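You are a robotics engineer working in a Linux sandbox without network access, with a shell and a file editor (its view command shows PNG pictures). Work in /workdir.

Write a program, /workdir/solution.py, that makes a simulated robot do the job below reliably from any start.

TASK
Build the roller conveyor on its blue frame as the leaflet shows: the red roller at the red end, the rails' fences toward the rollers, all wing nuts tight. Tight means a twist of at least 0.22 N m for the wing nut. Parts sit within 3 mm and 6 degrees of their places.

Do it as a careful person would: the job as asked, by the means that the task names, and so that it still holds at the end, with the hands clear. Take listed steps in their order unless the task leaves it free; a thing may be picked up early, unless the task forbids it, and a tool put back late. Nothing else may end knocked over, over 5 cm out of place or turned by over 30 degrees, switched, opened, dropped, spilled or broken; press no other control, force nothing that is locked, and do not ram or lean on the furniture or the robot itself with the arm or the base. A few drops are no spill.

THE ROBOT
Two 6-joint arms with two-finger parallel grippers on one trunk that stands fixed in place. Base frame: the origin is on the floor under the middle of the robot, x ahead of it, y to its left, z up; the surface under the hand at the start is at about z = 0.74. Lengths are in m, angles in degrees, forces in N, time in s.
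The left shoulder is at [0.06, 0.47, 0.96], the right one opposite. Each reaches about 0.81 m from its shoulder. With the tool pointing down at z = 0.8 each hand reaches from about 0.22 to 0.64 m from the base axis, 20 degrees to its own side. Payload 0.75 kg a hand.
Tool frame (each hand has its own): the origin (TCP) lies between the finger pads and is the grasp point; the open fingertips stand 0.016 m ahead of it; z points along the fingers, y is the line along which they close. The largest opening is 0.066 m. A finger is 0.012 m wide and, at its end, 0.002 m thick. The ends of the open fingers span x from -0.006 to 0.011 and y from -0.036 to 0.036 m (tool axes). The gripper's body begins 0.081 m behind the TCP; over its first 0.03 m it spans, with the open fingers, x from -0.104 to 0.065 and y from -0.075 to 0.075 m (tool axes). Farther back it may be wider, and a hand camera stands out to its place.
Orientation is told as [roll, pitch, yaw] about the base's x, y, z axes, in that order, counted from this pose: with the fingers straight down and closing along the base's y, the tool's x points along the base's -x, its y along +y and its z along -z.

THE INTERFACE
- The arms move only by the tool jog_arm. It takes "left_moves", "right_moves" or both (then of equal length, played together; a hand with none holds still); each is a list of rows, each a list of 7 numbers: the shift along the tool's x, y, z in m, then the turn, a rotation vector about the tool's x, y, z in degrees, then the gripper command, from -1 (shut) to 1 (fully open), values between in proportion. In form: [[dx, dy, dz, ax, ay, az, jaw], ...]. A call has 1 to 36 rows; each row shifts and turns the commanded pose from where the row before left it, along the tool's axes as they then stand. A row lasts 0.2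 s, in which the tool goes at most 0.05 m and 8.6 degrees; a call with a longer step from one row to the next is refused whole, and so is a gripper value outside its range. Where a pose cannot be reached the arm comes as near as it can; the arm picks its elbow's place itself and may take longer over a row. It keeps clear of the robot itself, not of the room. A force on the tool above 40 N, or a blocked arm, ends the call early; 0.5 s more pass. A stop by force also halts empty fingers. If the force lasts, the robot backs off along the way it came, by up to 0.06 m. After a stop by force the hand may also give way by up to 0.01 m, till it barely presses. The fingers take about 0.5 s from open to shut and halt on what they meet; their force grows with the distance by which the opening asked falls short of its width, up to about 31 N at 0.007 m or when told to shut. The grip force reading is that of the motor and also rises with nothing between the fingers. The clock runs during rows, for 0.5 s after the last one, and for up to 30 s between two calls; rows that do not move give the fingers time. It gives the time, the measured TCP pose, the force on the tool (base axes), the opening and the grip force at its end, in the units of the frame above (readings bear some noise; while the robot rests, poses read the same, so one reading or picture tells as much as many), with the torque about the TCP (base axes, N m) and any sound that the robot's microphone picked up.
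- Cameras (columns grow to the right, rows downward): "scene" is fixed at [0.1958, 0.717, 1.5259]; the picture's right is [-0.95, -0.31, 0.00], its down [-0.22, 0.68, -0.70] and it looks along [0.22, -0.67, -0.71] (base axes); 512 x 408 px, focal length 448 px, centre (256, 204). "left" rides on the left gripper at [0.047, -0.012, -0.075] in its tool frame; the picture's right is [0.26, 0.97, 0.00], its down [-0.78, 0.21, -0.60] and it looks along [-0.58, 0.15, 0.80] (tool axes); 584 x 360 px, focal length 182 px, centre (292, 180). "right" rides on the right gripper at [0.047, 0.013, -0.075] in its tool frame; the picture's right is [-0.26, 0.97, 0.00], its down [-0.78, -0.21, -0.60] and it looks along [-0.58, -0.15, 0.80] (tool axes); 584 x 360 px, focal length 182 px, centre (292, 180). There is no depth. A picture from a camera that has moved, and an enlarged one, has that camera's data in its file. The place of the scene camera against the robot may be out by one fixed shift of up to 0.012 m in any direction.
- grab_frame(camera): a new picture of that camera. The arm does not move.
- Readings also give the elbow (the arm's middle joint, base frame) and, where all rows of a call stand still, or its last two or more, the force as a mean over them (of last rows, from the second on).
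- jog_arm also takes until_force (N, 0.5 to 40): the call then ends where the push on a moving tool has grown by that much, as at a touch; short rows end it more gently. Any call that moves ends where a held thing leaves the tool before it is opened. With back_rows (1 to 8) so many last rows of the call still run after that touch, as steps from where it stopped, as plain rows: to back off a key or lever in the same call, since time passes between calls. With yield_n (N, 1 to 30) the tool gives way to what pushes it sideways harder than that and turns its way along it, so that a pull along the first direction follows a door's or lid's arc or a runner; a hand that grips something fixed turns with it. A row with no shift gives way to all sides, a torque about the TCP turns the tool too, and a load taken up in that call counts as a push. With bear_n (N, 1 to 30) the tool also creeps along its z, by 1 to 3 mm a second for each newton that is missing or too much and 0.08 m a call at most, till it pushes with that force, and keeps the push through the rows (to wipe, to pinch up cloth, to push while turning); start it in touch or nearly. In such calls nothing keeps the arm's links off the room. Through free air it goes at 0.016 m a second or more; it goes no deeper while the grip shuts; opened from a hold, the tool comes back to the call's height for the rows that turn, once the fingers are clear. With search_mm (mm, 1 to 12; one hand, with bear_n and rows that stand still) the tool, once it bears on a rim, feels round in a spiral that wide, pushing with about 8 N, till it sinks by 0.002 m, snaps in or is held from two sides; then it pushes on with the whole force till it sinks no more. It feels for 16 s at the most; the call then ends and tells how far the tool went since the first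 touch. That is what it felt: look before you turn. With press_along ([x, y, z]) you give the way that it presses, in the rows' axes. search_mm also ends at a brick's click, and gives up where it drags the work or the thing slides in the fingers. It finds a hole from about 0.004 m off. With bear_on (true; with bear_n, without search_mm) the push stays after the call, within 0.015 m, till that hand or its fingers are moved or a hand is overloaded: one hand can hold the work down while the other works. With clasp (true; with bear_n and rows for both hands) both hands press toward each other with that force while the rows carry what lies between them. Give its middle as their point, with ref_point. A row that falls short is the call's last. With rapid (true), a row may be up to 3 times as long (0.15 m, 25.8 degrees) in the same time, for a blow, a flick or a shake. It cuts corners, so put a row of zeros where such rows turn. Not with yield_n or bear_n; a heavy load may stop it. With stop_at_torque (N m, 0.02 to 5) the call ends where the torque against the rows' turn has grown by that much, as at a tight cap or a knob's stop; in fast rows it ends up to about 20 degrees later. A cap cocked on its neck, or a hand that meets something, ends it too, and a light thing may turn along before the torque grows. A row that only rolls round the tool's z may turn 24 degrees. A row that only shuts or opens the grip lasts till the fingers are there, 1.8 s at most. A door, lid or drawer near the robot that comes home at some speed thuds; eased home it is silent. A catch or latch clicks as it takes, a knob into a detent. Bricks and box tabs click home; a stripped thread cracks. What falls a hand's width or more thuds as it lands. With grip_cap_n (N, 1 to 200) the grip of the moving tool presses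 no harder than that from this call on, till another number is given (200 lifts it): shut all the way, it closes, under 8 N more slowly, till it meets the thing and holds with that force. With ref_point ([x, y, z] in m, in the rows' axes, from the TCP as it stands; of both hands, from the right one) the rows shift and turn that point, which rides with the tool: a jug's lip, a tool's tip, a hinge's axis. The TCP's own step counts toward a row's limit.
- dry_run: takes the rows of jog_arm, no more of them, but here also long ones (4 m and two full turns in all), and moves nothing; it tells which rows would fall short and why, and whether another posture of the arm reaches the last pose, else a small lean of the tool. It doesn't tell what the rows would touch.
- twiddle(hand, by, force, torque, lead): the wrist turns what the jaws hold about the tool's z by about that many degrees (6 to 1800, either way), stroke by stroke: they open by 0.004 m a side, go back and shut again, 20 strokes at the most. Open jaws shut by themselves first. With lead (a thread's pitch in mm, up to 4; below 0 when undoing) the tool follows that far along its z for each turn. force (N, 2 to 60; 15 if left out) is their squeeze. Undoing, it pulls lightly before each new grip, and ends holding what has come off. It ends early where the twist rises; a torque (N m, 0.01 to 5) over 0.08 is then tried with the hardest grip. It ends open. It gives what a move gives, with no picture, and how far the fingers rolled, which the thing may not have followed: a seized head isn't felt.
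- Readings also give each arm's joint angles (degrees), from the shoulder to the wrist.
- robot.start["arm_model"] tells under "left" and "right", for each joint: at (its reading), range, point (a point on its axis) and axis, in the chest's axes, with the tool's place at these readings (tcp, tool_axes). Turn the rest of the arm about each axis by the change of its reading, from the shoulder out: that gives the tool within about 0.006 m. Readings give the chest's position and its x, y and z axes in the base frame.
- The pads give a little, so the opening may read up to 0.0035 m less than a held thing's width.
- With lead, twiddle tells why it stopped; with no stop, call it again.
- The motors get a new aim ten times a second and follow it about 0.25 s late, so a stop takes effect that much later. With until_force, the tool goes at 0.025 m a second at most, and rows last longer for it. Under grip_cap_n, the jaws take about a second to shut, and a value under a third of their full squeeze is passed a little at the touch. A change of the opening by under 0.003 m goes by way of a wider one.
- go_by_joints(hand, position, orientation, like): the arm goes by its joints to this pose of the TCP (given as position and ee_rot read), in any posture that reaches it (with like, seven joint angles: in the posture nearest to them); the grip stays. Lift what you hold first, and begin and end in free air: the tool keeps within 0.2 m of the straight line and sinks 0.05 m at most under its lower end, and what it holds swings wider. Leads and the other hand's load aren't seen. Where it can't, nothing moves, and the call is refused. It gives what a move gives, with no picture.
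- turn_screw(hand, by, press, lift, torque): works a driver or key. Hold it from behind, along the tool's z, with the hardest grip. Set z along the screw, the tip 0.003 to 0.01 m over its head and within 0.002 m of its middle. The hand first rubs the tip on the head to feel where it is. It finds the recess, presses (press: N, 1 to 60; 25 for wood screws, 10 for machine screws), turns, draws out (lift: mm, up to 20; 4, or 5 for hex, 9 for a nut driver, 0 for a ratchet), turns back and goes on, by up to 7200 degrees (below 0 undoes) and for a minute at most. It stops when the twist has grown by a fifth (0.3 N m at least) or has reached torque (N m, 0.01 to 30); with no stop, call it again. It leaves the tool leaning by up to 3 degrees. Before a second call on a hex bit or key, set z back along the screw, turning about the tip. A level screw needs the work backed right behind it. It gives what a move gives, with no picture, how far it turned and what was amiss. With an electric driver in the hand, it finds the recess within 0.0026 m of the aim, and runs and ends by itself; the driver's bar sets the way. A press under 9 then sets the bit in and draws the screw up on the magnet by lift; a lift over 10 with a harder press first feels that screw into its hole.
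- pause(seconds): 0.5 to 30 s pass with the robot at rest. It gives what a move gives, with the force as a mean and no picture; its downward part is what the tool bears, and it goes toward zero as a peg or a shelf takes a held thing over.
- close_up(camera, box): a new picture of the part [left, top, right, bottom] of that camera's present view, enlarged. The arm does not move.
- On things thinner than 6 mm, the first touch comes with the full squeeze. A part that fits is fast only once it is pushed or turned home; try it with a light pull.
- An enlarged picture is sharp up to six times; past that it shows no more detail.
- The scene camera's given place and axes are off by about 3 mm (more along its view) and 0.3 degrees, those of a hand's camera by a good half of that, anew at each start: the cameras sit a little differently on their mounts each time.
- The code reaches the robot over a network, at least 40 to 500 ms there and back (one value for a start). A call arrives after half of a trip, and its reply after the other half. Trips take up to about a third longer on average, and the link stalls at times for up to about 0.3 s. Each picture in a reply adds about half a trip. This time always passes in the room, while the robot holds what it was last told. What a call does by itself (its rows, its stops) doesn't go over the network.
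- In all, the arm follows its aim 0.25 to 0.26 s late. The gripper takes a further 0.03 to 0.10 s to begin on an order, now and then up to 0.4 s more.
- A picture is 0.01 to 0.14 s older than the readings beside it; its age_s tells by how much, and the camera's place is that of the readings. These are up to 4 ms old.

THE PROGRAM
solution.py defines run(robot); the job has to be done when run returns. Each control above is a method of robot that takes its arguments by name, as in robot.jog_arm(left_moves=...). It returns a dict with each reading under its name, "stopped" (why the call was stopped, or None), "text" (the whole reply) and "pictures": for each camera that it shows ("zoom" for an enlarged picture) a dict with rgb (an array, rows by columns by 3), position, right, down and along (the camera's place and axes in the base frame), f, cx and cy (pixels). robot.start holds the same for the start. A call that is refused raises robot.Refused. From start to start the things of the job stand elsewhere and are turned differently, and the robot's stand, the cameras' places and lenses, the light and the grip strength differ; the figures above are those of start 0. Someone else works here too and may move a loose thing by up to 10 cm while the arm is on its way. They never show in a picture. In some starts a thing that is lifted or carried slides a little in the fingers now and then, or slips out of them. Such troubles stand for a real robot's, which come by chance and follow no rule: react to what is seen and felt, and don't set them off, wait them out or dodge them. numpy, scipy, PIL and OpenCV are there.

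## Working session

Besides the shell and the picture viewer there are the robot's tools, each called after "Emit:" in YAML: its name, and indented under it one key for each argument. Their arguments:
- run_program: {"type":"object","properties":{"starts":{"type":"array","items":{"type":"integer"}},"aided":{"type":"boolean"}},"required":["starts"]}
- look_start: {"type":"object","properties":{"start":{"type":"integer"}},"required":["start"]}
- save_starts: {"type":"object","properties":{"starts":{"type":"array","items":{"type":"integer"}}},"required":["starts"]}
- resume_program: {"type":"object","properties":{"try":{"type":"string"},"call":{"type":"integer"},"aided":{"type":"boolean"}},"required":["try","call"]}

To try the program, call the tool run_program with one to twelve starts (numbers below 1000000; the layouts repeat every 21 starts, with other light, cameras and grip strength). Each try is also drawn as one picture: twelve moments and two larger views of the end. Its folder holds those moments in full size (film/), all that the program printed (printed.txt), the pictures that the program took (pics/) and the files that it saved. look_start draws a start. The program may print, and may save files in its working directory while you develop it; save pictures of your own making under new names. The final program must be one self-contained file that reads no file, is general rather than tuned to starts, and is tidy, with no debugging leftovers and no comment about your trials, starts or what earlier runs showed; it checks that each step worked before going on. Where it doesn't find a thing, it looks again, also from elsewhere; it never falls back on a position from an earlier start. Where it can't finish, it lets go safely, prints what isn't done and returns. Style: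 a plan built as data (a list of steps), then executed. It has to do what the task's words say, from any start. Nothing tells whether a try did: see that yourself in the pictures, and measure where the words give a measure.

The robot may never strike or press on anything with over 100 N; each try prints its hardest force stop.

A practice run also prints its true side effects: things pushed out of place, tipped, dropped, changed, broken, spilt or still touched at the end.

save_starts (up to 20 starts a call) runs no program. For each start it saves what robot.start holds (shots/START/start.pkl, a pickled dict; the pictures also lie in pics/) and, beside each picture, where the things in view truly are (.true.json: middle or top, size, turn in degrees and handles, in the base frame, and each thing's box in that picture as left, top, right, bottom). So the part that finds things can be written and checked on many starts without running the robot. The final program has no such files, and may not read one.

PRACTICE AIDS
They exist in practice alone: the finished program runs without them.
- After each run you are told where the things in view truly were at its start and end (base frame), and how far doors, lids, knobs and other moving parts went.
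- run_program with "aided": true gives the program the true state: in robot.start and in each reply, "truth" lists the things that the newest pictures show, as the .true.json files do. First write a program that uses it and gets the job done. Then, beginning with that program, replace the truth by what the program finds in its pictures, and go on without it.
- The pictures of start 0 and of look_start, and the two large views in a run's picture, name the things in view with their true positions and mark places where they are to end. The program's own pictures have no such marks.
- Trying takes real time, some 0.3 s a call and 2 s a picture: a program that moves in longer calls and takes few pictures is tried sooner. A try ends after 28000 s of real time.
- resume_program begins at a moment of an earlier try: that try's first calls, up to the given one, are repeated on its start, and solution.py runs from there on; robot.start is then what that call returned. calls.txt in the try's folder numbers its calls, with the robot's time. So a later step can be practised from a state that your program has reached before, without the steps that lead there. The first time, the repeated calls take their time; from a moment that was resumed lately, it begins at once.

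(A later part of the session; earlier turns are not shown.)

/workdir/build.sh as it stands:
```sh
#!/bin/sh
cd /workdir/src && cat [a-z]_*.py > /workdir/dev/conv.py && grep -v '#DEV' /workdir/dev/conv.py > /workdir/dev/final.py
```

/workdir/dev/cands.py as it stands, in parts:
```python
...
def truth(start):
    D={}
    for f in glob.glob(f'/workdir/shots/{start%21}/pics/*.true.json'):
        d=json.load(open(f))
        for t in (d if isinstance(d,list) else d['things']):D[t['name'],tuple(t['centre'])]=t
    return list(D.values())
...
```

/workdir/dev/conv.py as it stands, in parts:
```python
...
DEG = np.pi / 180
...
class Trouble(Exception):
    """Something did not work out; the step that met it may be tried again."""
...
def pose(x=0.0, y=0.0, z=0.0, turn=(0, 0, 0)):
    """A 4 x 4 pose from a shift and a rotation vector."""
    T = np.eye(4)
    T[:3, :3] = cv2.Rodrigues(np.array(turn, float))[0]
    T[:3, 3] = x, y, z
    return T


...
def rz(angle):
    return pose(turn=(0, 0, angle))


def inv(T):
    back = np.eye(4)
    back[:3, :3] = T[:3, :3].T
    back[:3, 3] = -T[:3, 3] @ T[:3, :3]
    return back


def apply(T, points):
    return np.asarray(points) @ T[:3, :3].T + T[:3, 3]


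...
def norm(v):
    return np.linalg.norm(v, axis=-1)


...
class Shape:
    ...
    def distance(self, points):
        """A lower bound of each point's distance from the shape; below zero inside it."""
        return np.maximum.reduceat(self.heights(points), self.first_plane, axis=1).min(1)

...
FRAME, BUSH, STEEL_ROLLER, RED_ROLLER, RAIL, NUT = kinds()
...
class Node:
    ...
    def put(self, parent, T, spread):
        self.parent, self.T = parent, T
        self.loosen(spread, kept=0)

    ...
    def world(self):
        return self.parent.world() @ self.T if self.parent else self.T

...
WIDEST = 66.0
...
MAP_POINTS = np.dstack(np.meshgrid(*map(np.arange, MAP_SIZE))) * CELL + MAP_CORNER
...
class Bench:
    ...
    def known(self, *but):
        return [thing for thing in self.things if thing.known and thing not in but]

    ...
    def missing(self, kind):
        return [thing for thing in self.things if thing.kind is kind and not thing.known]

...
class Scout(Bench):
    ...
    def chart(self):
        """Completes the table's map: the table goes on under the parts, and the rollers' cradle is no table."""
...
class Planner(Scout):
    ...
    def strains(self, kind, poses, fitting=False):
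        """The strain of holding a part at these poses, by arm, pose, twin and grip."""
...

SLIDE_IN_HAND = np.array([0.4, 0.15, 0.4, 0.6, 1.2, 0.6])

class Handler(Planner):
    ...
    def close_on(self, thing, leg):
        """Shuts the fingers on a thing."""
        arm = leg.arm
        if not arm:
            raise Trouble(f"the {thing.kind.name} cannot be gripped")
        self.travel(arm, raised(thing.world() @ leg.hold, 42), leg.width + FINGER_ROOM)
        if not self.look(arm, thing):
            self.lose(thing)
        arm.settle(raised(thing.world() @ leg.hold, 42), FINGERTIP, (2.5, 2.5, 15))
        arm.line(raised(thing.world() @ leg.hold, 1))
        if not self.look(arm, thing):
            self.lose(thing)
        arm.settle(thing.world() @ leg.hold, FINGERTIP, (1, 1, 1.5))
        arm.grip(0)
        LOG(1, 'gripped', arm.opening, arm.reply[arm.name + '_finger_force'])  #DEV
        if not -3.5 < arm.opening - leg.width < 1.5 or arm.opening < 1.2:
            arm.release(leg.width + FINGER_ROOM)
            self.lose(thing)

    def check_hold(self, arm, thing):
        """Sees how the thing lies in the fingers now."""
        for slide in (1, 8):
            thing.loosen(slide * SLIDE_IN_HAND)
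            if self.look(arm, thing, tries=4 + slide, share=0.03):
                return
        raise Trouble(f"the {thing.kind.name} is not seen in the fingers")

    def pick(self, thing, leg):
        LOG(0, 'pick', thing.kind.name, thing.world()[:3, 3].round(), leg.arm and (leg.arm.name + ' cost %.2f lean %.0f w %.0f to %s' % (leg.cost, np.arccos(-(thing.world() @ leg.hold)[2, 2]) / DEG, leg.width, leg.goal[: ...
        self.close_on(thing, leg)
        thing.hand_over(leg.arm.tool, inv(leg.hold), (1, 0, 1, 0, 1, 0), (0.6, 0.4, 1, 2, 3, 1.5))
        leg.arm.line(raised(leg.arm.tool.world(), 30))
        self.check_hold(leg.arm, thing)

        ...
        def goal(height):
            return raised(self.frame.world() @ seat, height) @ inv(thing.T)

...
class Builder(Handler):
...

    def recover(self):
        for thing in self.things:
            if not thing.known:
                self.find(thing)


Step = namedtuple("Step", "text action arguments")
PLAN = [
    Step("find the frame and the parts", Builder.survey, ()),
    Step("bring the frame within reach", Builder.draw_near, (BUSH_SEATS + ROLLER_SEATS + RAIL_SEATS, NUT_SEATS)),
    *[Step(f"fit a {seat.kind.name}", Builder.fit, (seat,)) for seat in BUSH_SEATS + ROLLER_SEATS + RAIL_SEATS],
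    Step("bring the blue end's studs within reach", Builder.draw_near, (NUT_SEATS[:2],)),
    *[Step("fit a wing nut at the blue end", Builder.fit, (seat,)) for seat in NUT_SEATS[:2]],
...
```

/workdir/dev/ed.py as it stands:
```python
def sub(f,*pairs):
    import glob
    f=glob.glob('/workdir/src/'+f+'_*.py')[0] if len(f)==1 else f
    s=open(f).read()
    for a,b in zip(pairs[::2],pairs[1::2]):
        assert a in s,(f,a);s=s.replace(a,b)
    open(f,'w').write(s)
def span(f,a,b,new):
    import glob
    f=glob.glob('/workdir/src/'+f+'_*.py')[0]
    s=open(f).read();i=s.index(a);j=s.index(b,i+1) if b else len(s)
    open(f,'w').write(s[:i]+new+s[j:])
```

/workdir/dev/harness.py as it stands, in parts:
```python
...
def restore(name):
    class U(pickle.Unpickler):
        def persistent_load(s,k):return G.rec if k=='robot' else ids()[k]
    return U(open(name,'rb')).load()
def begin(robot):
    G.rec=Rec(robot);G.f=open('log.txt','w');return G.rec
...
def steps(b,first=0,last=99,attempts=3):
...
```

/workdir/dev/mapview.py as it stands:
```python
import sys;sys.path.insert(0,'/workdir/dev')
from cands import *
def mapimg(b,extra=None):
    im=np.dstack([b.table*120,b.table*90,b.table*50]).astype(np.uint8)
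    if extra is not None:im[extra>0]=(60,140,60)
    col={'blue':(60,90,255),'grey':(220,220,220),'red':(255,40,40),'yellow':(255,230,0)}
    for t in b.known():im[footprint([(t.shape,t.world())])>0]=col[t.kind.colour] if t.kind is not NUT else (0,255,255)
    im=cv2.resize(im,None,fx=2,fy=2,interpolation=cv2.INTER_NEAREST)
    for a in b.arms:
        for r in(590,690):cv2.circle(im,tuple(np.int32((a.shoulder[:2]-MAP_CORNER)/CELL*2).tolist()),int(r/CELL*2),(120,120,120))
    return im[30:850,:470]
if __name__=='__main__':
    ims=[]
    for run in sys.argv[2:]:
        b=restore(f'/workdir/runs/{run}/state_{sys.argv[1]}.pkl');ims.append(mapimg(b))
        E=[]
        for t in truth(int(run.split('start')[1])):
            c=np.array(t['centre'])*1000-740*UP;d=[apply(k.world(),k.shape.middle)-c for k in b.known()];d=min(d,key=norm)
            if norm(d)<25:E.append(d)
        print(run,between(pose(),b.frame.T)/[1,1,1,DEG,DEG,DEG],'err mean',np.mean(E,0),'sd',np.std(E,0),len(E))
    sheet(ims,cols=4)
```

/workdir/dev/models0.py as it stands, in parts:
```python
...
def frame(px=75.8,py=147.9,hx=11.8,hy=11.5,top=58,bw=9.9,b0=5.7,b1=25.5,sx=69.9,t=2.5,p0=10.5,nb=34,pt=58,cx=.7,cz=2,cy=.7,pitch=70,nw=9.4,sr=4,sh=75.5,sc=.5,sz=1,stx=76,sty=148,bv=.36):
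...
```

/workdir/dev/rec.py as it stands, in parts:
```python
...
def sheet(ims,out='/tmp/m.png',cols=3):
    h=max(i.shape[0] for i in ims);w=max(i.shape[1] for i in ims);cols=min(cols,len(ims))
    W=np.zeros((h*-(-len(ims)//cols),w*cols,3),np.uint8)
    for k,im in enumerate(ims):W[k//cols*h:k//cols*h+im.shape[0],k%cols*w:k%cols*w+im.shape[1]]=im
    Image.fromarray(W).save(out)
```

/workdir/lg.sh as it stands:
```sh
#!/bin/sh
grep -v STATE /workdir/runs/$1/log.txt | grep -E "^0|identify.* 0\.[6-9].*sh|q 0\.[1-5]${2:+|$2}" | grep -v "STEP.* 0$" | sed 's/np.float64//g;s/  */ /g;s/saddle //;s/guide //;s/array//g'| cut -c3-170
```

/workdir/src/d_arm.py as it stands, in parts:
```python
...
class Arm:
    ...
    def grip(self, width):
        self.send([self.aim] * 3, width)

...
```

View /workdir/runs/015_start0/film.png

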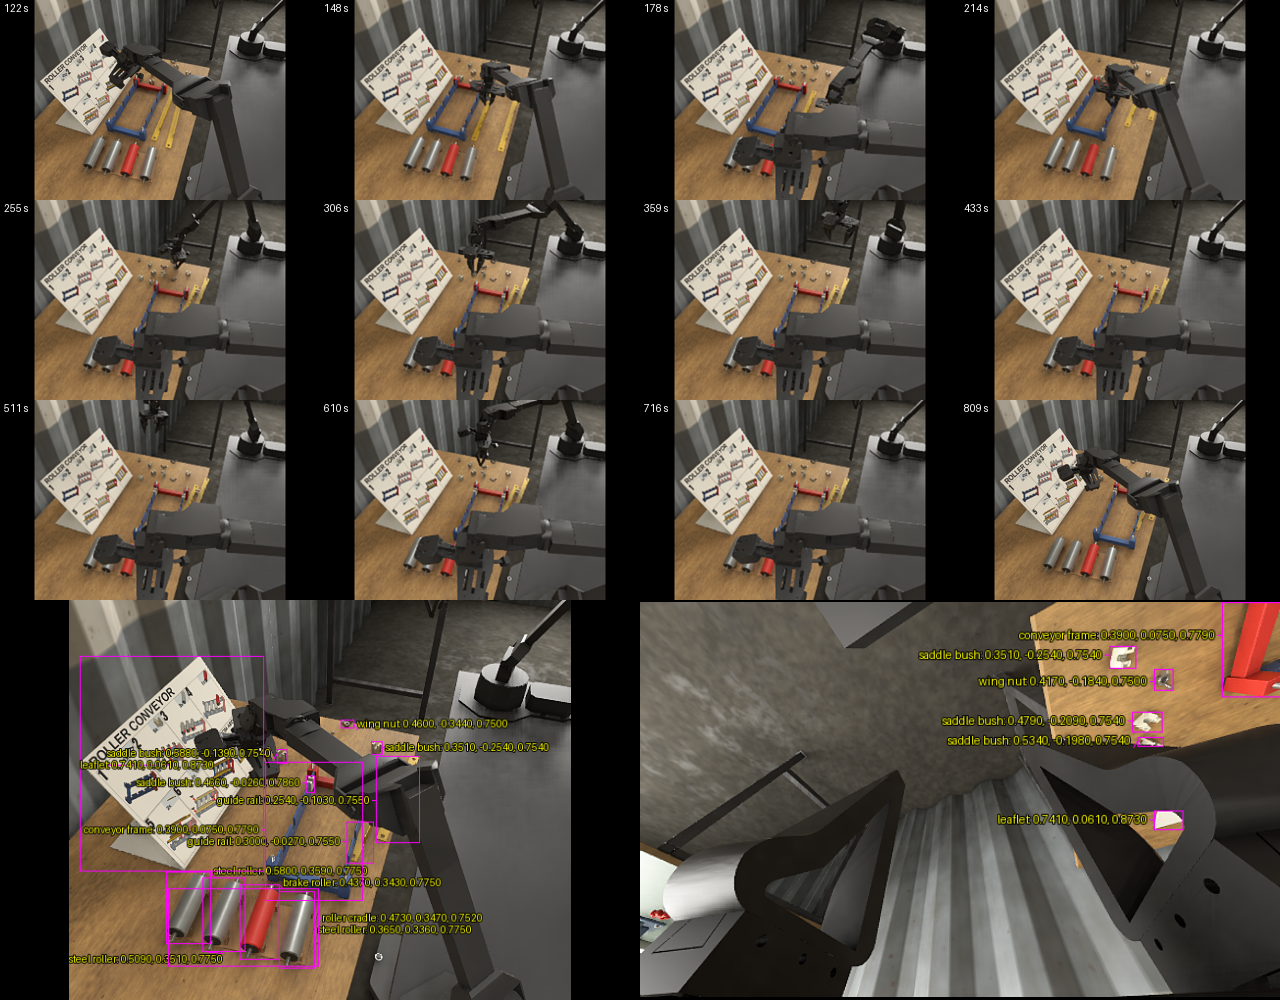

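View /tmp/m.png

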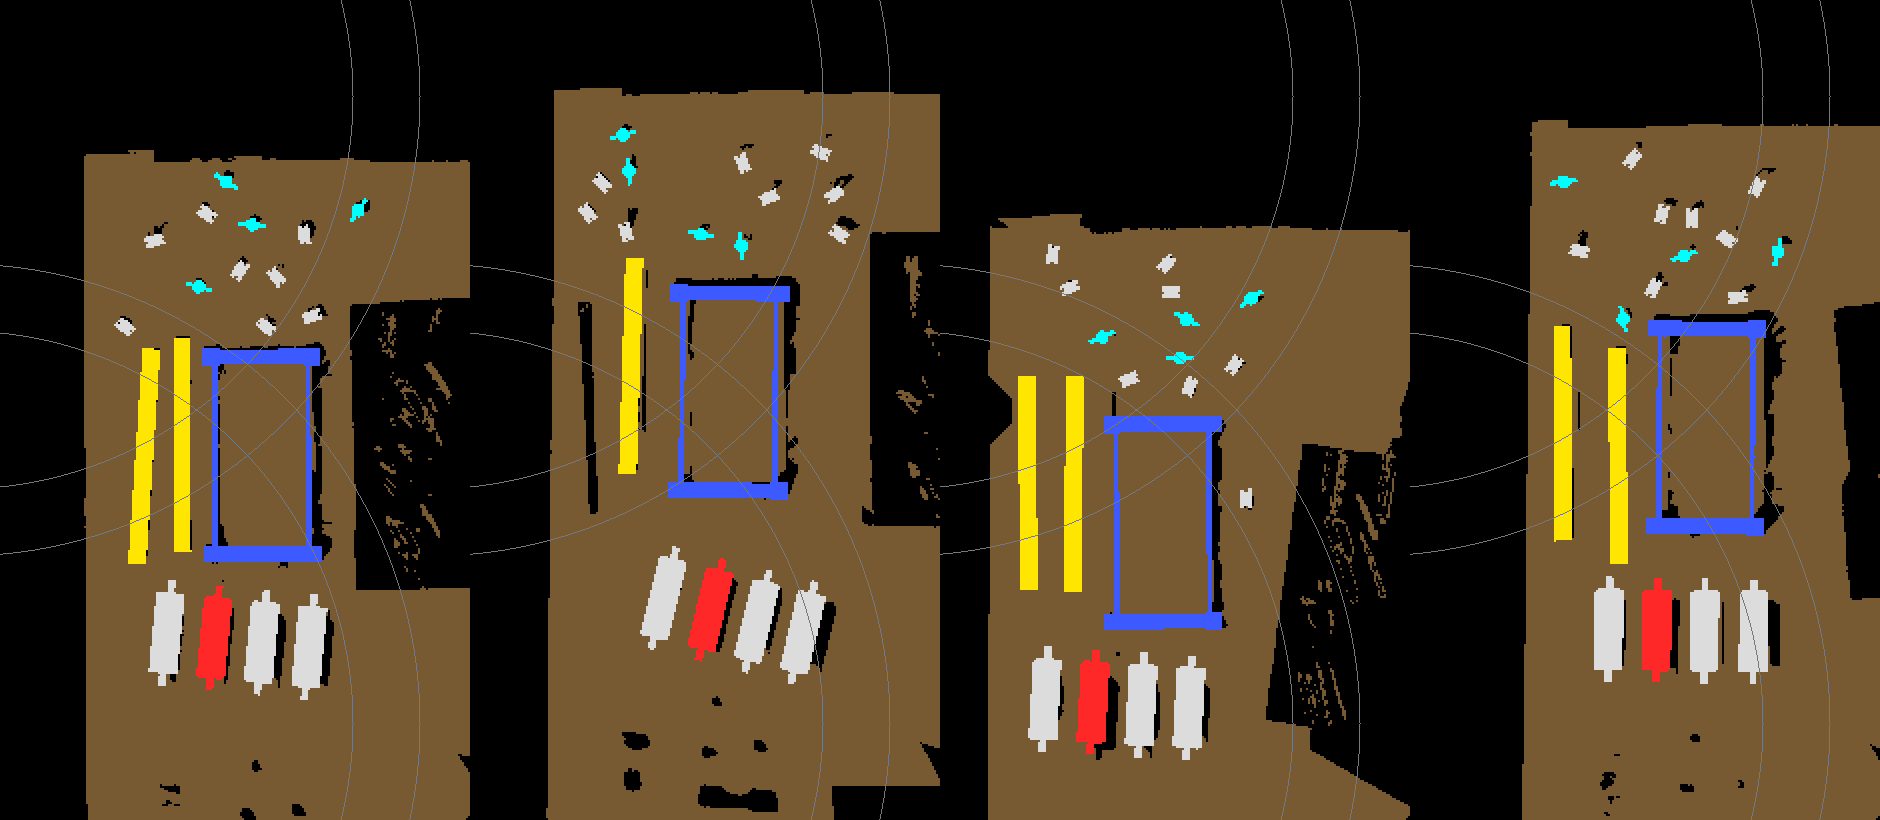

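```bash
cd /workdir && export OMP_NUM_THREADS=1 OPENBLAS_NUM_THREADS=1 && cat > dev/dry.py <<'E'
"""dry.py [-v] N|RUN ... : plans the whole job offline on synthetic layouts"""
import sys;sys.path.insert(0,'/workdir/dev')
from mapview import *
FR=[(511,69),(520,80),(510,80),(520,70),(530,90),(530,-30),(510,-30),(510,-20),(461,170),(510,-40),(520,-40),(510,60),(570,-30),(520,-50),(500,-30),(520,-20),(510,110),(520,110),(510,80),(560,20)]
ims=[]
class Dry(Builder):
    def pick(s,thing,leg):
        if not leg.arm:raise Trouble('no grip')
        l=[round(np.arccos(-(thing.T@leg.hold)[2,2])/DEG),round(np.arccos(-(leg.goal@leg.twin@leg.hold)[2,2])/DEG)]
        LOG(0,'pick',thing.kind.name,thing.T[:2,3].round(),leg.arm.name,leg.cost,'lean',l,'to',leg.goal[:2,3].round())
        s.txt+=f' {thing.kind.name.split()[-1][:2]}{leg.arm.name[0].upper()}{l[0]}/{l[1]}'
    def set_down(s,thing,leg):thing.T=leg.goal;s.txt+='*'
    def insert(s,thing,leg,seat):thing.parent,thing.T=s.frame,seat
    def screw_on(s,thing,leg,seat):thing.parent,thing.T=s.frame,seat
    def slide_frame(s,d):
        leg=s.leg(s.frame,s.frame.T,s.frame.T@pose(x=d),False)
        s.frame.T=s.frame.T@pose(x=d);s.txt+=f' <{d:.0f} c{leg.cost:.1f}>'
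        if not s.shown:ims.append(cv2.resize(mapimg(s),None,fx=.6,fy=.6,interpolation=cv2.INTER_AREA));s.shown=1
def synth(n):
    b=restore('/workdir/runs/012_start0/state_survey.pkl');x,y=FR[n];b.frame.T=pose(x,y);rng=np.random.default_rng(n)
    for t in b.things[1:]:t.known=False
    K={'saddle bush':BUSH,'steel roller':STEEL_ROLLER,'brake roller':RED_ROLLER,'guide rail':RAIL,'wing nut':NUT}
    for t in truth(n):
        k=K[t['name']];th=b.missing(k)[0];th.known=True
        th.T=pose(*np.array(t['centre'][:2])*1000)@rz((t['yaw']+(180 if k is RAIL else 90 if 'roller' in k.name else 0))*DEG)@k.rests[0]
    for th in b.missing(RED_ROLLER):
        R=sorted([t for t in b.known() if t.kind is STEEL_ROLLER],key=lambda t:t.T[0,3]);th.T=(R[0].T+R[1].T)/2;th.known=True
    for th in b.missing(NUT):
        while 1:
            p=np.array([x+rng.uniform(-220,140),y+rng.uniform(-420,-190)])
            if min(t.shape.distance(apply(inv(t.T),[[*p,5]]))[0] for t in b.known())>38:break
        th.T=pose(*p)@rz(rng.uniform(0,3.14));th.known=True
    P=MAP_POINTS-[x,y]
    b.table=np.uint8((P[...,0]>-264)&(P[...,1]>-440)&~((P[...,0]>135)&(abs(P[...,1])<215)))
    return b
if __name__=='__main__':
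  G.level=0 if '-v' in sys.argv else -1
  for r in [a for a in sys.argv[1:] if a!='-v']:
    b=synth(int(r)) if r.isdigit() else restore(f'/workdir/runs/{r}/state_survey.pkl');b.__class__=Dry;b.chart();t=time.time();b.txt='';b.shown=0
    try:
        for st in PLAN[1:]:st.action(b,*st.arguments)
    except Trouble as e:b.txt+=f' TROUBLE {e}'
    print(r,'%.0fs'%(time.time()-t),b.txt,flush=True)
  if ims:sheet(ims,cols=7)
E
./build.sh; (python dev/dry.py 0 1 2 3 4 5 6 7 8 9 > /tmp/d1.txt 2>&1 &) ; timeout 560 python dev/dry.py 19 12 10 11 13 14 15 16 17 18 > /tmp/d2.txt 2>&1; cat /tmp/d1.txt /tmp/d2.txt
```

```text
0 16s  raL0/0* raL0/0* <-80 c0.1> buR0/0 buR15/15 buR10/10 buR5/5* buL20/20 buR20/20 buR10/10* buL10/10 buR10/10* buL10/10 buR15/15* buL10/10 roL0/0 roL0/0 roL0/6 roL10/16 raL10/10 raL0/0 nuR0/0* nuL0/0 nuR0/0* nuL0/0 <-56 c0.0> nuR0/0 nuR0/0
1 31s  raL0/0* <-72 c0.0> buR0/0 buR20/20 buR15/15 buR10/10* buL20/20 buR25/25 buR20/20* buL10/10 buR25/25* buL5/5 buR45/45* buL15/15 roL0/0 roL0/0 roL5/8 roL10/16 raL15/15 raL0/0 nuR0/0* nuL0/0 nuR0/0* nuL0/0 <-88 c0.0> nuR0/0 nuR0/0
2 6s  raL0/0* <-72 c0.0> buR0/0 buR20/20 buR10/10 buR0/0* buL20/20 buR25/25 buR15/15* buL10/10 buR15/15* buL10/10 TROUBLE no grip
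3 21s  raL0/0* <-64 c0.1> buR0/0 buR20/20 buR10/10 buR0/0* buL25/25 buR25/25 buR15/15* buL15/15 buR15/15* buL10/10 TROUBLE no grip
4 18s  raL0/0* <-80 c0.1> buR5/5 buR25/25 buR15/15 buR10/10* buL20/20 buR10/10* buL15/15 buR10/10* buL15/15 buR10/10* buL10/10 buR15/15* buL10/10 roL0/0 roL0/0 roL6/6 roL10/16 raL10/10 raL0/0 nuR0/0* nuL0/0 nuR0/0* nuL0/0 <-96 c0.0> nuR0/0 nuR30/30* nuR0/0
5 8s  raR0/0* <-72 c0.5> buR0/0 buR5/5 buR0/0 buR15/15 buR5/5 buR35/35 buR20/20 buR10/10* buL15/15 roL0/6 roL10/16 roL16/23 roL0/0* roL0/0* roL0/0* roL0/0* TROUBLE no red roller can be brought to its place
19 0s  TROUBLE the frame cannot be brought within reach
12 0s  TROUBLE the frame cannot be brought within reach
10 5s  raR0/0* <-64 c0.3> buR0/0 buR5/5 buR0/0 buR15/15 buR5/5 buR30/30 buR20/20 TROUBLE no grip
11 16s  raR0/0* raL0/0* <-80 c0.1> buR0/0 buR15/15 buR10/10 buR30/30 buR20/20 buR10/10* buL10/10 buR20/20* buL5/5 TROUBLE no grip
13 11s  raR0/0* <-64 c0.2> buR0/0 buR5/5 buR0/0 buR15/15 buR5/5 buR25/25 buR15/15* buL15/15 buR30/30* buL20/20 roL5/8 roL10/16 TROUBLE no grip
14 12s  raR0/0* raR0/0* <-80 c0.2> buR0/0 buR0/0 buR0/0 buR10/10 buR5/5 buR25/25 buR20/20 buR30/30* buL10/10 roL0/0 roL0/12 roL15/19 roL0/0* roL0/0* roL0/0* roL0/0* TROUBLE no red roller can be brought to its place
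15 17s  buR0/0* raL0/0* <-64 c0.5> buR0/0 buR10/10 buR0/0 buR20/20 buR10/10 buR35/35 buR20/20 TROUBLE no grip
16 19s  raL0/0* <-48 c0.0> buR10/10 buR35/35 buR20/20 buL20/20 buR0/0* buL10/10 buR0/0* buL10/10 buR10/10* buL10/10 buR20/20* buL10/10 roL0/0 roL0/0 roL0/6 roL10/16 raL10/10 raL0/0 nuR0/0* nuL0/0 nuR0/0* nuL0/0 <-136 c0.0> nuR0/0 nuR0/0
17 19s  raL0/0* <-64 c0.0> buR5/5 buR30/30 buR20/20 buR0/0* buL20/20 buR0/0* buL20/20 buR0/0* buL20/20 buR0/0* buL20/20 buR30/30* buL15/15 roL0/0 roL0/0 roL0/6 roL5/13 raL10/10 raL0/0 nuR0/0* nuL0/0 nuR0/0* nuL0/0 <-128 c0.0> nuR0/0 nuR0/0
18 8s  buL5/5* raL0/0* <-64 c0.0> buR0/0 buR20/20 buL5/5 buR0/0* buL20/20 buR0/0* buL10/10 buR0/0* buL10/10 buR0/0* buL10/10 buR5/5* buL10/10 roL0/0 roL0/0 roL8/8 roL10/16 raL15/15 raL0/0 nuR0/0* nuL0/0 nuR0/0* nuL0/0 <-88 c0.0> nuR0/0 TROUBLE no grip
```

```bash
cd /workdir && export OMP_NUM_THREADS=1 OPENBLAS_NUM_THREADS=1 && sleep 30; cat /tmp/d1.txt | tail -4; python - <<'E'
import sys;sys.path.insert(0,'dev')
from dry import *
I=[]
for n in range(20):
    b=synth(n);b.__class__=Dry;b.chart()
    im=mapimg(b,b.cradle);cv2.putText(im,str(n),(5,30),0,1,(255,255,255),2);I.append(cv2.resize(im,None,fx=.55,fy=.55,interpolation=cv2.INTER_AREA))
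    out=[]
    for t in b.known(b.frame):
        s=b.strains(t.kind,[t.T]).min()
        d=min(norm(a.shoulder[:2]-t.T[:2,3]) for a in b.arms)
        if s>1.5:out.append(f'{t.kind.name[-4:]}{t.T[:2,3].round()} d{d:.0f} s{s:.1f}')
    print(n,out)
sheet(I,cols=7)
E
```

```text
6 11s  raR0/0* <-48 c0.3> buR0/0 buR10/10 buR0/0 buR20/20 buR10/10 buR35/35 buR20/20 buR20/20* buL20/20 roL0/6 roL10/16 roL16/23 roL0/0* roL0/0* roL0/0* roL0/0* TROUBLE no red roller can be brought to its place
7 12s  raR0/0* <-56 c0.4> buR0/0 buR10/10 buR0/0 buR20/20 buR15/15 buR15/15* buL25/25 buR30/30* buL0/0 buR35/35* buL15/15 roL0/0 roL5/13 roL15/19 TROUBLE no grip
8 30s  buL15/15 buL25/25 buR0/0* buL10/10 buR0/0* buL10/10 buR0/0* buL10/10 buR0/0* buL10/10 buR15/15* buL10/10 buR20/20* buL15/15 roL0/0 roL0/0 roL0/0 roL0/6 raL5/5 raL0/0 nuR0/0* nuL0/0 nuR0/0* nuL0/0 <-152 c0.0> nuR0/0 nuR0/0* nuL0/0
9 4s  raR0/0* <-48 c0.2> buR0/0 buR5/5 buR0/0 buR15/15 buR5/5 buR30/30 buR20/20 buR25/25* buL20/20 roL0/6 roL10/16 roL30/32 TROUBLE no grip
0 []
1 ['bush[ 702. -209.] d693 s2.7']
2 ['bush[655. -37.] d736 sinf']
3 ['bush[645. -82.] d702 s2.3', ' nut[ 644. -285.] d613 sinf']
4 [' nut[ 645. -152.] d666 s1.9']
5 []
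6 []
7 ['bush[ 742. -311.] d700 s2.2', 'bush[ 658. -188.] d661 s1.6']
8 []
9 []
10 ['bush[629. -73.] d694 s3.1']
11 ['bush[633.  26.] d725 s2.7']
12 []
13 ['bush[ 644. -110.] d686 s1.7']
14 []
15 []
16 []
17 ['bush[ 675. -208.] d668 s1.8']
18 [' nut[ 639. -210.] d635 sinf']
19 [' nut[ 674. -300.] d637 s2.0']
```

View /tmp/m.png

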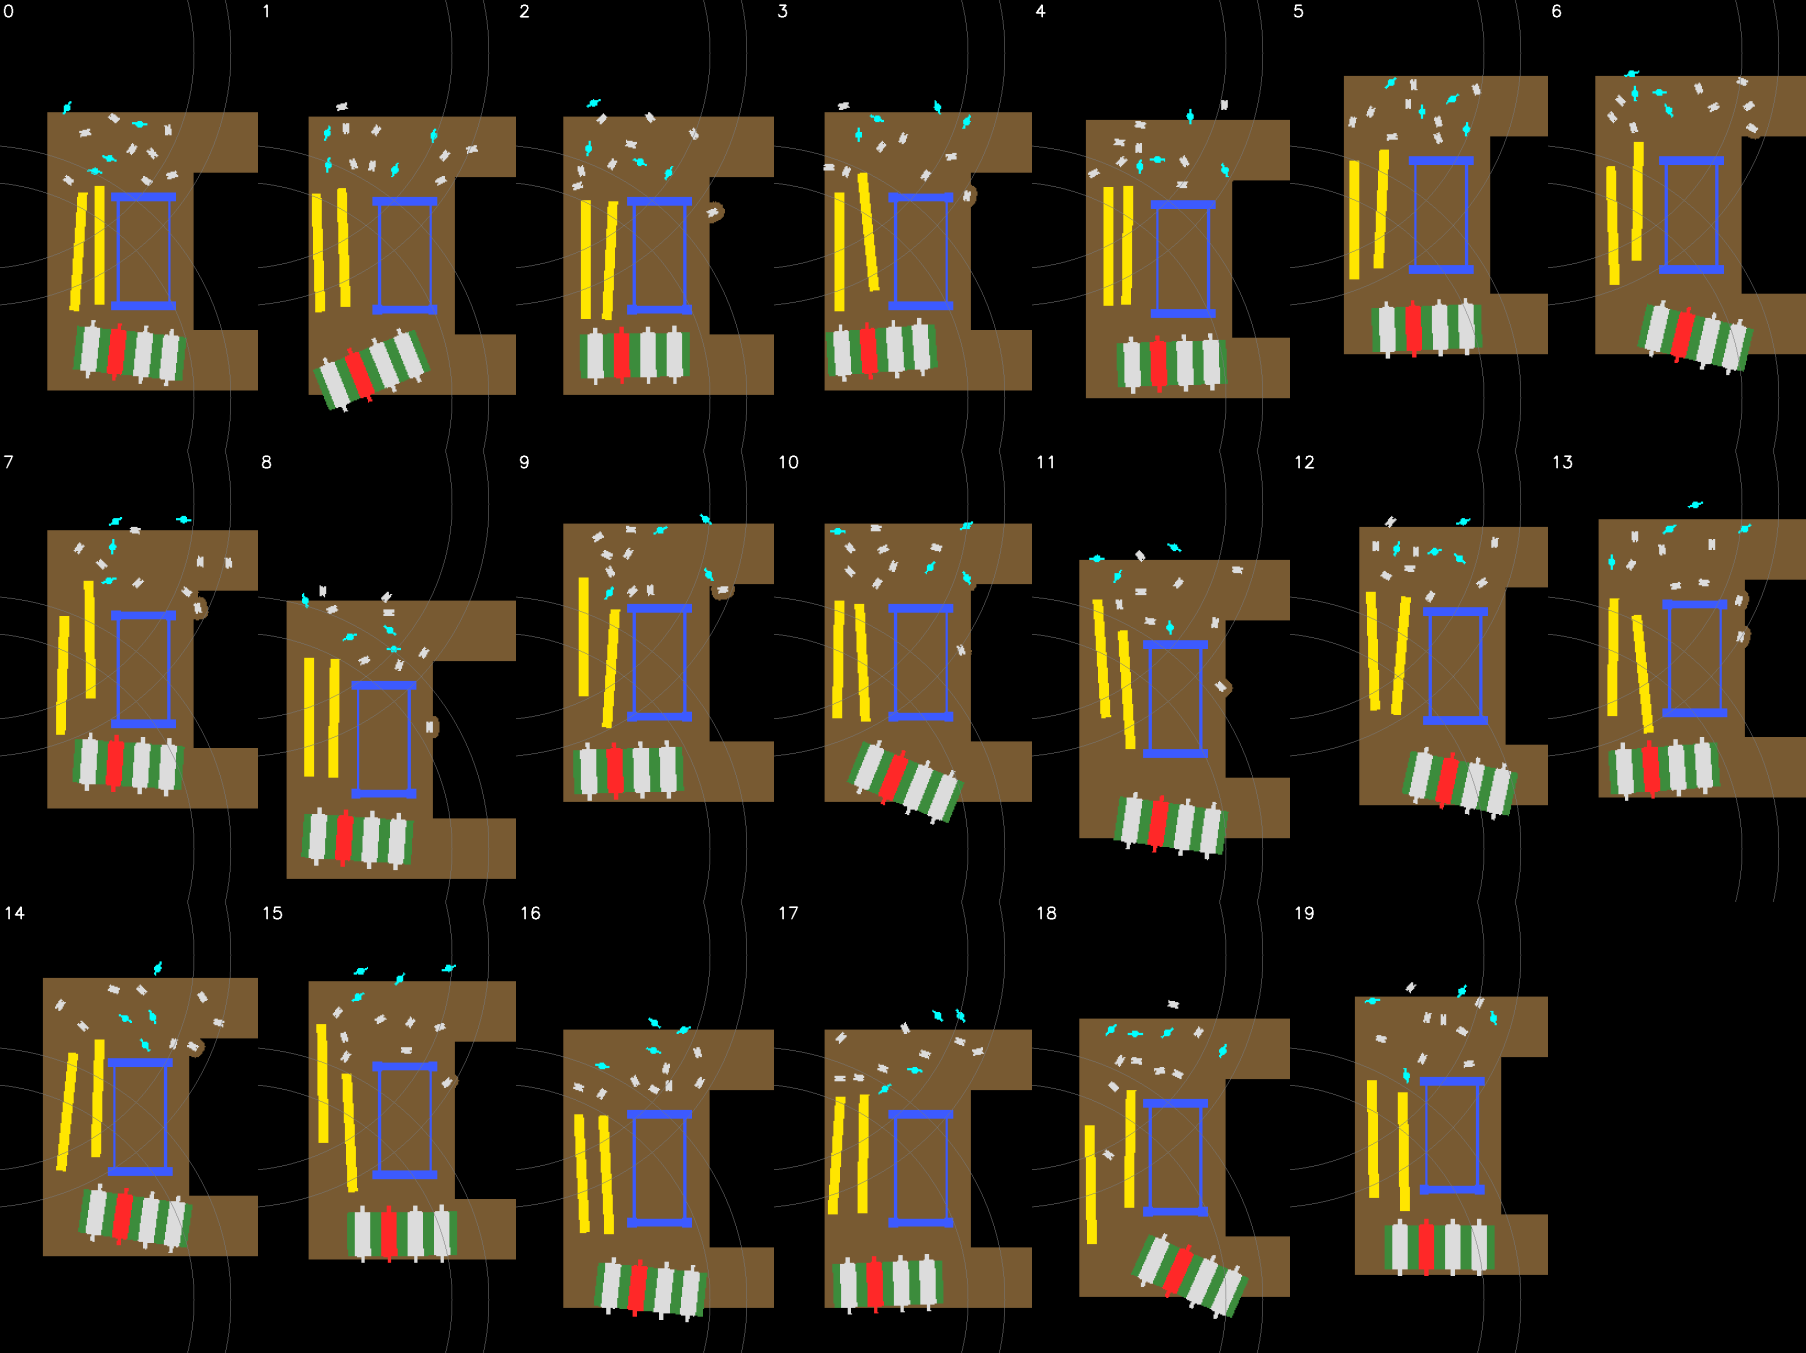

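```bash
cd /workdir && export OMP_NUM_THREADS=1
python - <<'E'
import sys;sys.path.insert(0,'dev')
from ed import *
sub('i','''        for slide in (1, 8):
            thing.loosen''','''        if arm.opening < EMPTY:
            raise Trouble(f"the {thing.kind.name} has slipped out")
        for slide in (1, 8):
            thing.loosen''','arm.opening < 1.2:\n            arm.release','arm.opening < EMPTY:\n            arm.release','SLIDE_IN_HAND = ','EMPTY = 1.2\nSLIDE_IN_HAND = ',
'''        self.close_on(thing, leg)
        thing.hand_over''','''        self.close_on(thing, leg)
        thing.way_back = leg._replace(goal=thing.world(), twin=pose())
        thing.hand_over''')
sub('j','''    def recover(self):
''','''    def recover(self):
        for arm, thing in product(self.arms, self.known()):
            if thing.parent is arm.tool and arm.opening < EMPTY:
                thing.put(None, thing.world(), 0)
                thing.known = False
                arm.grip(WIDEST / 3)
            elif thing.parent is arm.tool:
                self.set_down(thing, thing.way_back)
''')
E
./build.sh; cat > solution.py <<'E'
import os;os.environ['OMP_NUM_THREADS']='1'
import sys;sys.path.insert(0,'/workdir/dev')
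from harness import *
def run(robot):
    begin(robot);b=restore('/workdir/runs/012_start8/state_survey.pkl');b.__class__=Builder;b.chart()
    steps(b,1,17)
E
```

```text
(no output)
```

Emit:
resume_program:
  try: "012_start8"
  call: 132

```text
start 8: the program ran to its end; ended at 1087 s after 586 calls; force stops 0; side effects: none; picture: runs/016_start8/film.png
truly, at the start (base frame, m): saddle bush middle [0.504, -0.032, 0.754], turned -68.0 degrees; saddle bush middle [0.409, -0.045, 0.754], turned -23.0 degrees; saddle bush middle [0.571, -0.065, 0.754], turned 125.0 degrees; saddle bush middle [0.321, -0.184, 0.754], turned 159.0 degrees; saddle bush middle [0.295, -0.234, 0.754], turned -84.0 degrees; saddle bush middle [0.469, -0.218, 0.754], turned 129.0 degrees; saddle bush middle [0.586, 0.136, 0.754], turned -90.0 degrees; saddle bush middle [0.475, -0.175, 0.754], turned -180.0 degrees; steel roller middle [0.282, 0.435, 0.775], turned 4.0 degrees; steel roller middle [0.498, 0.449, 0.775], turned 4.0 degrees; steel roller middle [0.426, 0.444, 0.775], turned 4.0 degrees; brake roller middle [0.354, 0.439, 0.775], turned 4.0 degrees; guide rail middle [0.326, 0.112, 0.755], turned -89.0 degrees; guide rail middle [0.257, 0.11, 0.755], turned 90.0 degrees; wing nut middle [0.369, -0.109, 0.75], turned 157.0 degrees; wing nut middle [0.489, -0.076, 0.75], turned 178.0 degrees
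truly, at the end (base frame, m): saddle bush middle [0.452, 0.279, 0.786], turned 93.0 degrees; steel roller middle [0.385, 0.275, 0.789], turned 93.0 degrees; steel roller middle [0.391, 0.136, 0.789], turned 93.0 degrees; steel roller middle [0.387, 0.206, 0.789], turned 93.0 degrees; brake roller middle [0.393, 0.066, 0.789], turned 93.0 degrees; guide rail middle [0.464, 0.175, 0.815], turned -87.0 degrees; guide rail middle [0.313, 0.166, 0.815], turned 93.0 degrees; wing nut middle [0.369, -0.109, 0.75], turned 157.0 degrees; wing nut middle [0.489, -0.076, 0.75], turned 178.0 degrees; wing nut middle [0.5, -0.135, 0.75], turned 27.0 degrees; wing nut middle [0.599, -0.166, 0.75], turned 144.0 degrees; conveyor frame middle [0.388, 0.17, 0.779], turned -87.0 degrees; roller cradle middle [0.391, 0.442, 0.752], turned -86.0 degrees; leaflet middle [0.735, 0.272, 0.873], turned -82.0 degrees
```

```bash
cd /workdir; ./lg.sh 016_start8
```

```text
0 0s draw -72 strain [0.06] [inf] [('rail', ([319.17, 109.57]), ([579., 348.]))]
0 0s pick rail [319. 110. 0.] left cost 0.31 lean 10 w 3 to [579. 348. 0.]
25 226s slide -72 left 0.03
40 245s frame at [380.71 168.41 0.07 0.04 -0.05 2.58]
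40 245s pick bush [ 287. -236. -0.] right cost 0.34 lean 10 w 14 to [316. 60. 31.]
71 290s fitted bush [-0.28 0.2 0.92 0.32 0. 0.26]
71 290s pick bush [402. -47. -0.] left cost 0.97 lean 15 w 14 to [456. 68. 31.]
100 336s BLOCKED [ -0.8 0.53 -20.8 ]
118 355s fitted bush [ 0.41 -0.15 -0.59 0.18 -0.07 0.93]
118 355s pick bush [ 314. -183. 0.] right cost 0.07 lean 0 w 14 to [288. -30. 0.]
135 392s pick bush [287. -31. 0.] left cost 0.02 lean 0 w 14 to [314. 132. 31.]
165 436s fitted bush [-0.09 -0. -0.53 -0.02 0.27 -0.04]
165 436s pick bush [ 459. -220. -0.] right cost 0.10 lean 0 w 14 to [288. -30. 0.]
185 477s pick bush [289. -30. 0.] left cost 0.03 lean 0 w 14 to [453. 139. 32.]
188 489s TROUBLE the bush is not where it was thought to be
188 489s STEP 5 fit a bush 1
192 496s identify bush [ 297. -114.] [0.38 0.39 0.79 0.83] sh 1.00 other 0.39
192 496s pick bush [ 296. -115. -0.] left cost 1.08 lean 20 w 14 to [453. 139. 32.]
223 538s fitted bush [-0. -0.21 -0.56 -0.01 -0.12 0.05]
223 538s pick bush [ 467. -176. -0.] right cost 0.04 lean 0 w 14 to [288. -30. 0.]
240 574s pick bush [287. -32. 0.] left cost 0.03 lean 0 w 14 to [310. 202. 32.]
270 619s fitted bush [ 0.05 -0.12 -0.33 0. -0.24 0.08]
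270 619s pick bush [578. 132. -0.] left cost 1.56 lean 15 w 14 to [449. 209. 32.]
309 678s fitted bush [ 0.07 0.37 -0.74 0.21 0.26 0.03]
309 678s pick bush [494. -35. -0.] right cost 0.91 lean 15 w 26 to [309. -51. 0.]
328 713s pick bush [310. -51. -0.] left cost 0.23 lean 5 w 14 to [306. 272. 32.]
360 762s fitted bush [ 0. 0.32 -0.6 -0.01 -0.04 0.06]
360 762s pick bush [562. -66. -0.] right cost 1.36 lean 20 w 26 to [288. -30. 0.]
381 799s pick bush [288. -30. 0.] left cost 0.04 lean 0 w 14 to [445. 279. 33.]
413 849s fitted bush [ 0.08 -0.12 -0.39 0.07 -0.05 0.07]
413 849s pick steel roller [276. 434. 35.] left cost 0.06 lean 0 w 40 to [376. 275. 50.]
426 871s see frame q 0.58 sh 0.08 chi 1 [-0.1 0. 0.1] [-0. -0.1 0.2]
429 873s see frame q 0.48 sh 0.09 chi 0 [-0. -0.1 0. ] [-0. -0. -0.]
442 888s fitted steel roller [ 0.83 -0.33 -0.42 -0.15 0.16 -0.01]
442 888s pick steel roller [420. 443. 35.] left cost 0.08 lean 0 w 40 to [379. 205. 50.]
468 926s fitted steel roller [ 0.71 0.2 -0.6 -0.17 0.58 0.14]
468 926s pick steel roller [491. 448. 35.] left cost 0.09 lean 0 w 40 to [383. 135. 49.]
504 977s fitted steel roller [-0.38 -0.42 -0.44 0.13 -0.33 0.01]
504 977s pick red roller [347. 438. 35.] left cost 0.09 lean 0 w 40 to [387. 65. 49.]
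529 1012s fitted red roller [ 0.02 0.35 -0.35 -0.11 0.68 0.02]
529 1012s pick rail [578. 348. 0.] left cost 0.08 lean 0 w 3 to [457. 174. 59.]
562 1056s fitted rail [-0.02 -0.51 1.66 0.17 -0.32 -0. ]
562 1056s pick rail [250. 110. 0.] left cost 0.02 lean 0 w 3 to [305. 166. 58.]
586 1086s fitted rail [-0.03 0.16 1.16 0.03 0.07 -0.06]
586 1086s draw 0 strain [0.01] [0.] []
```

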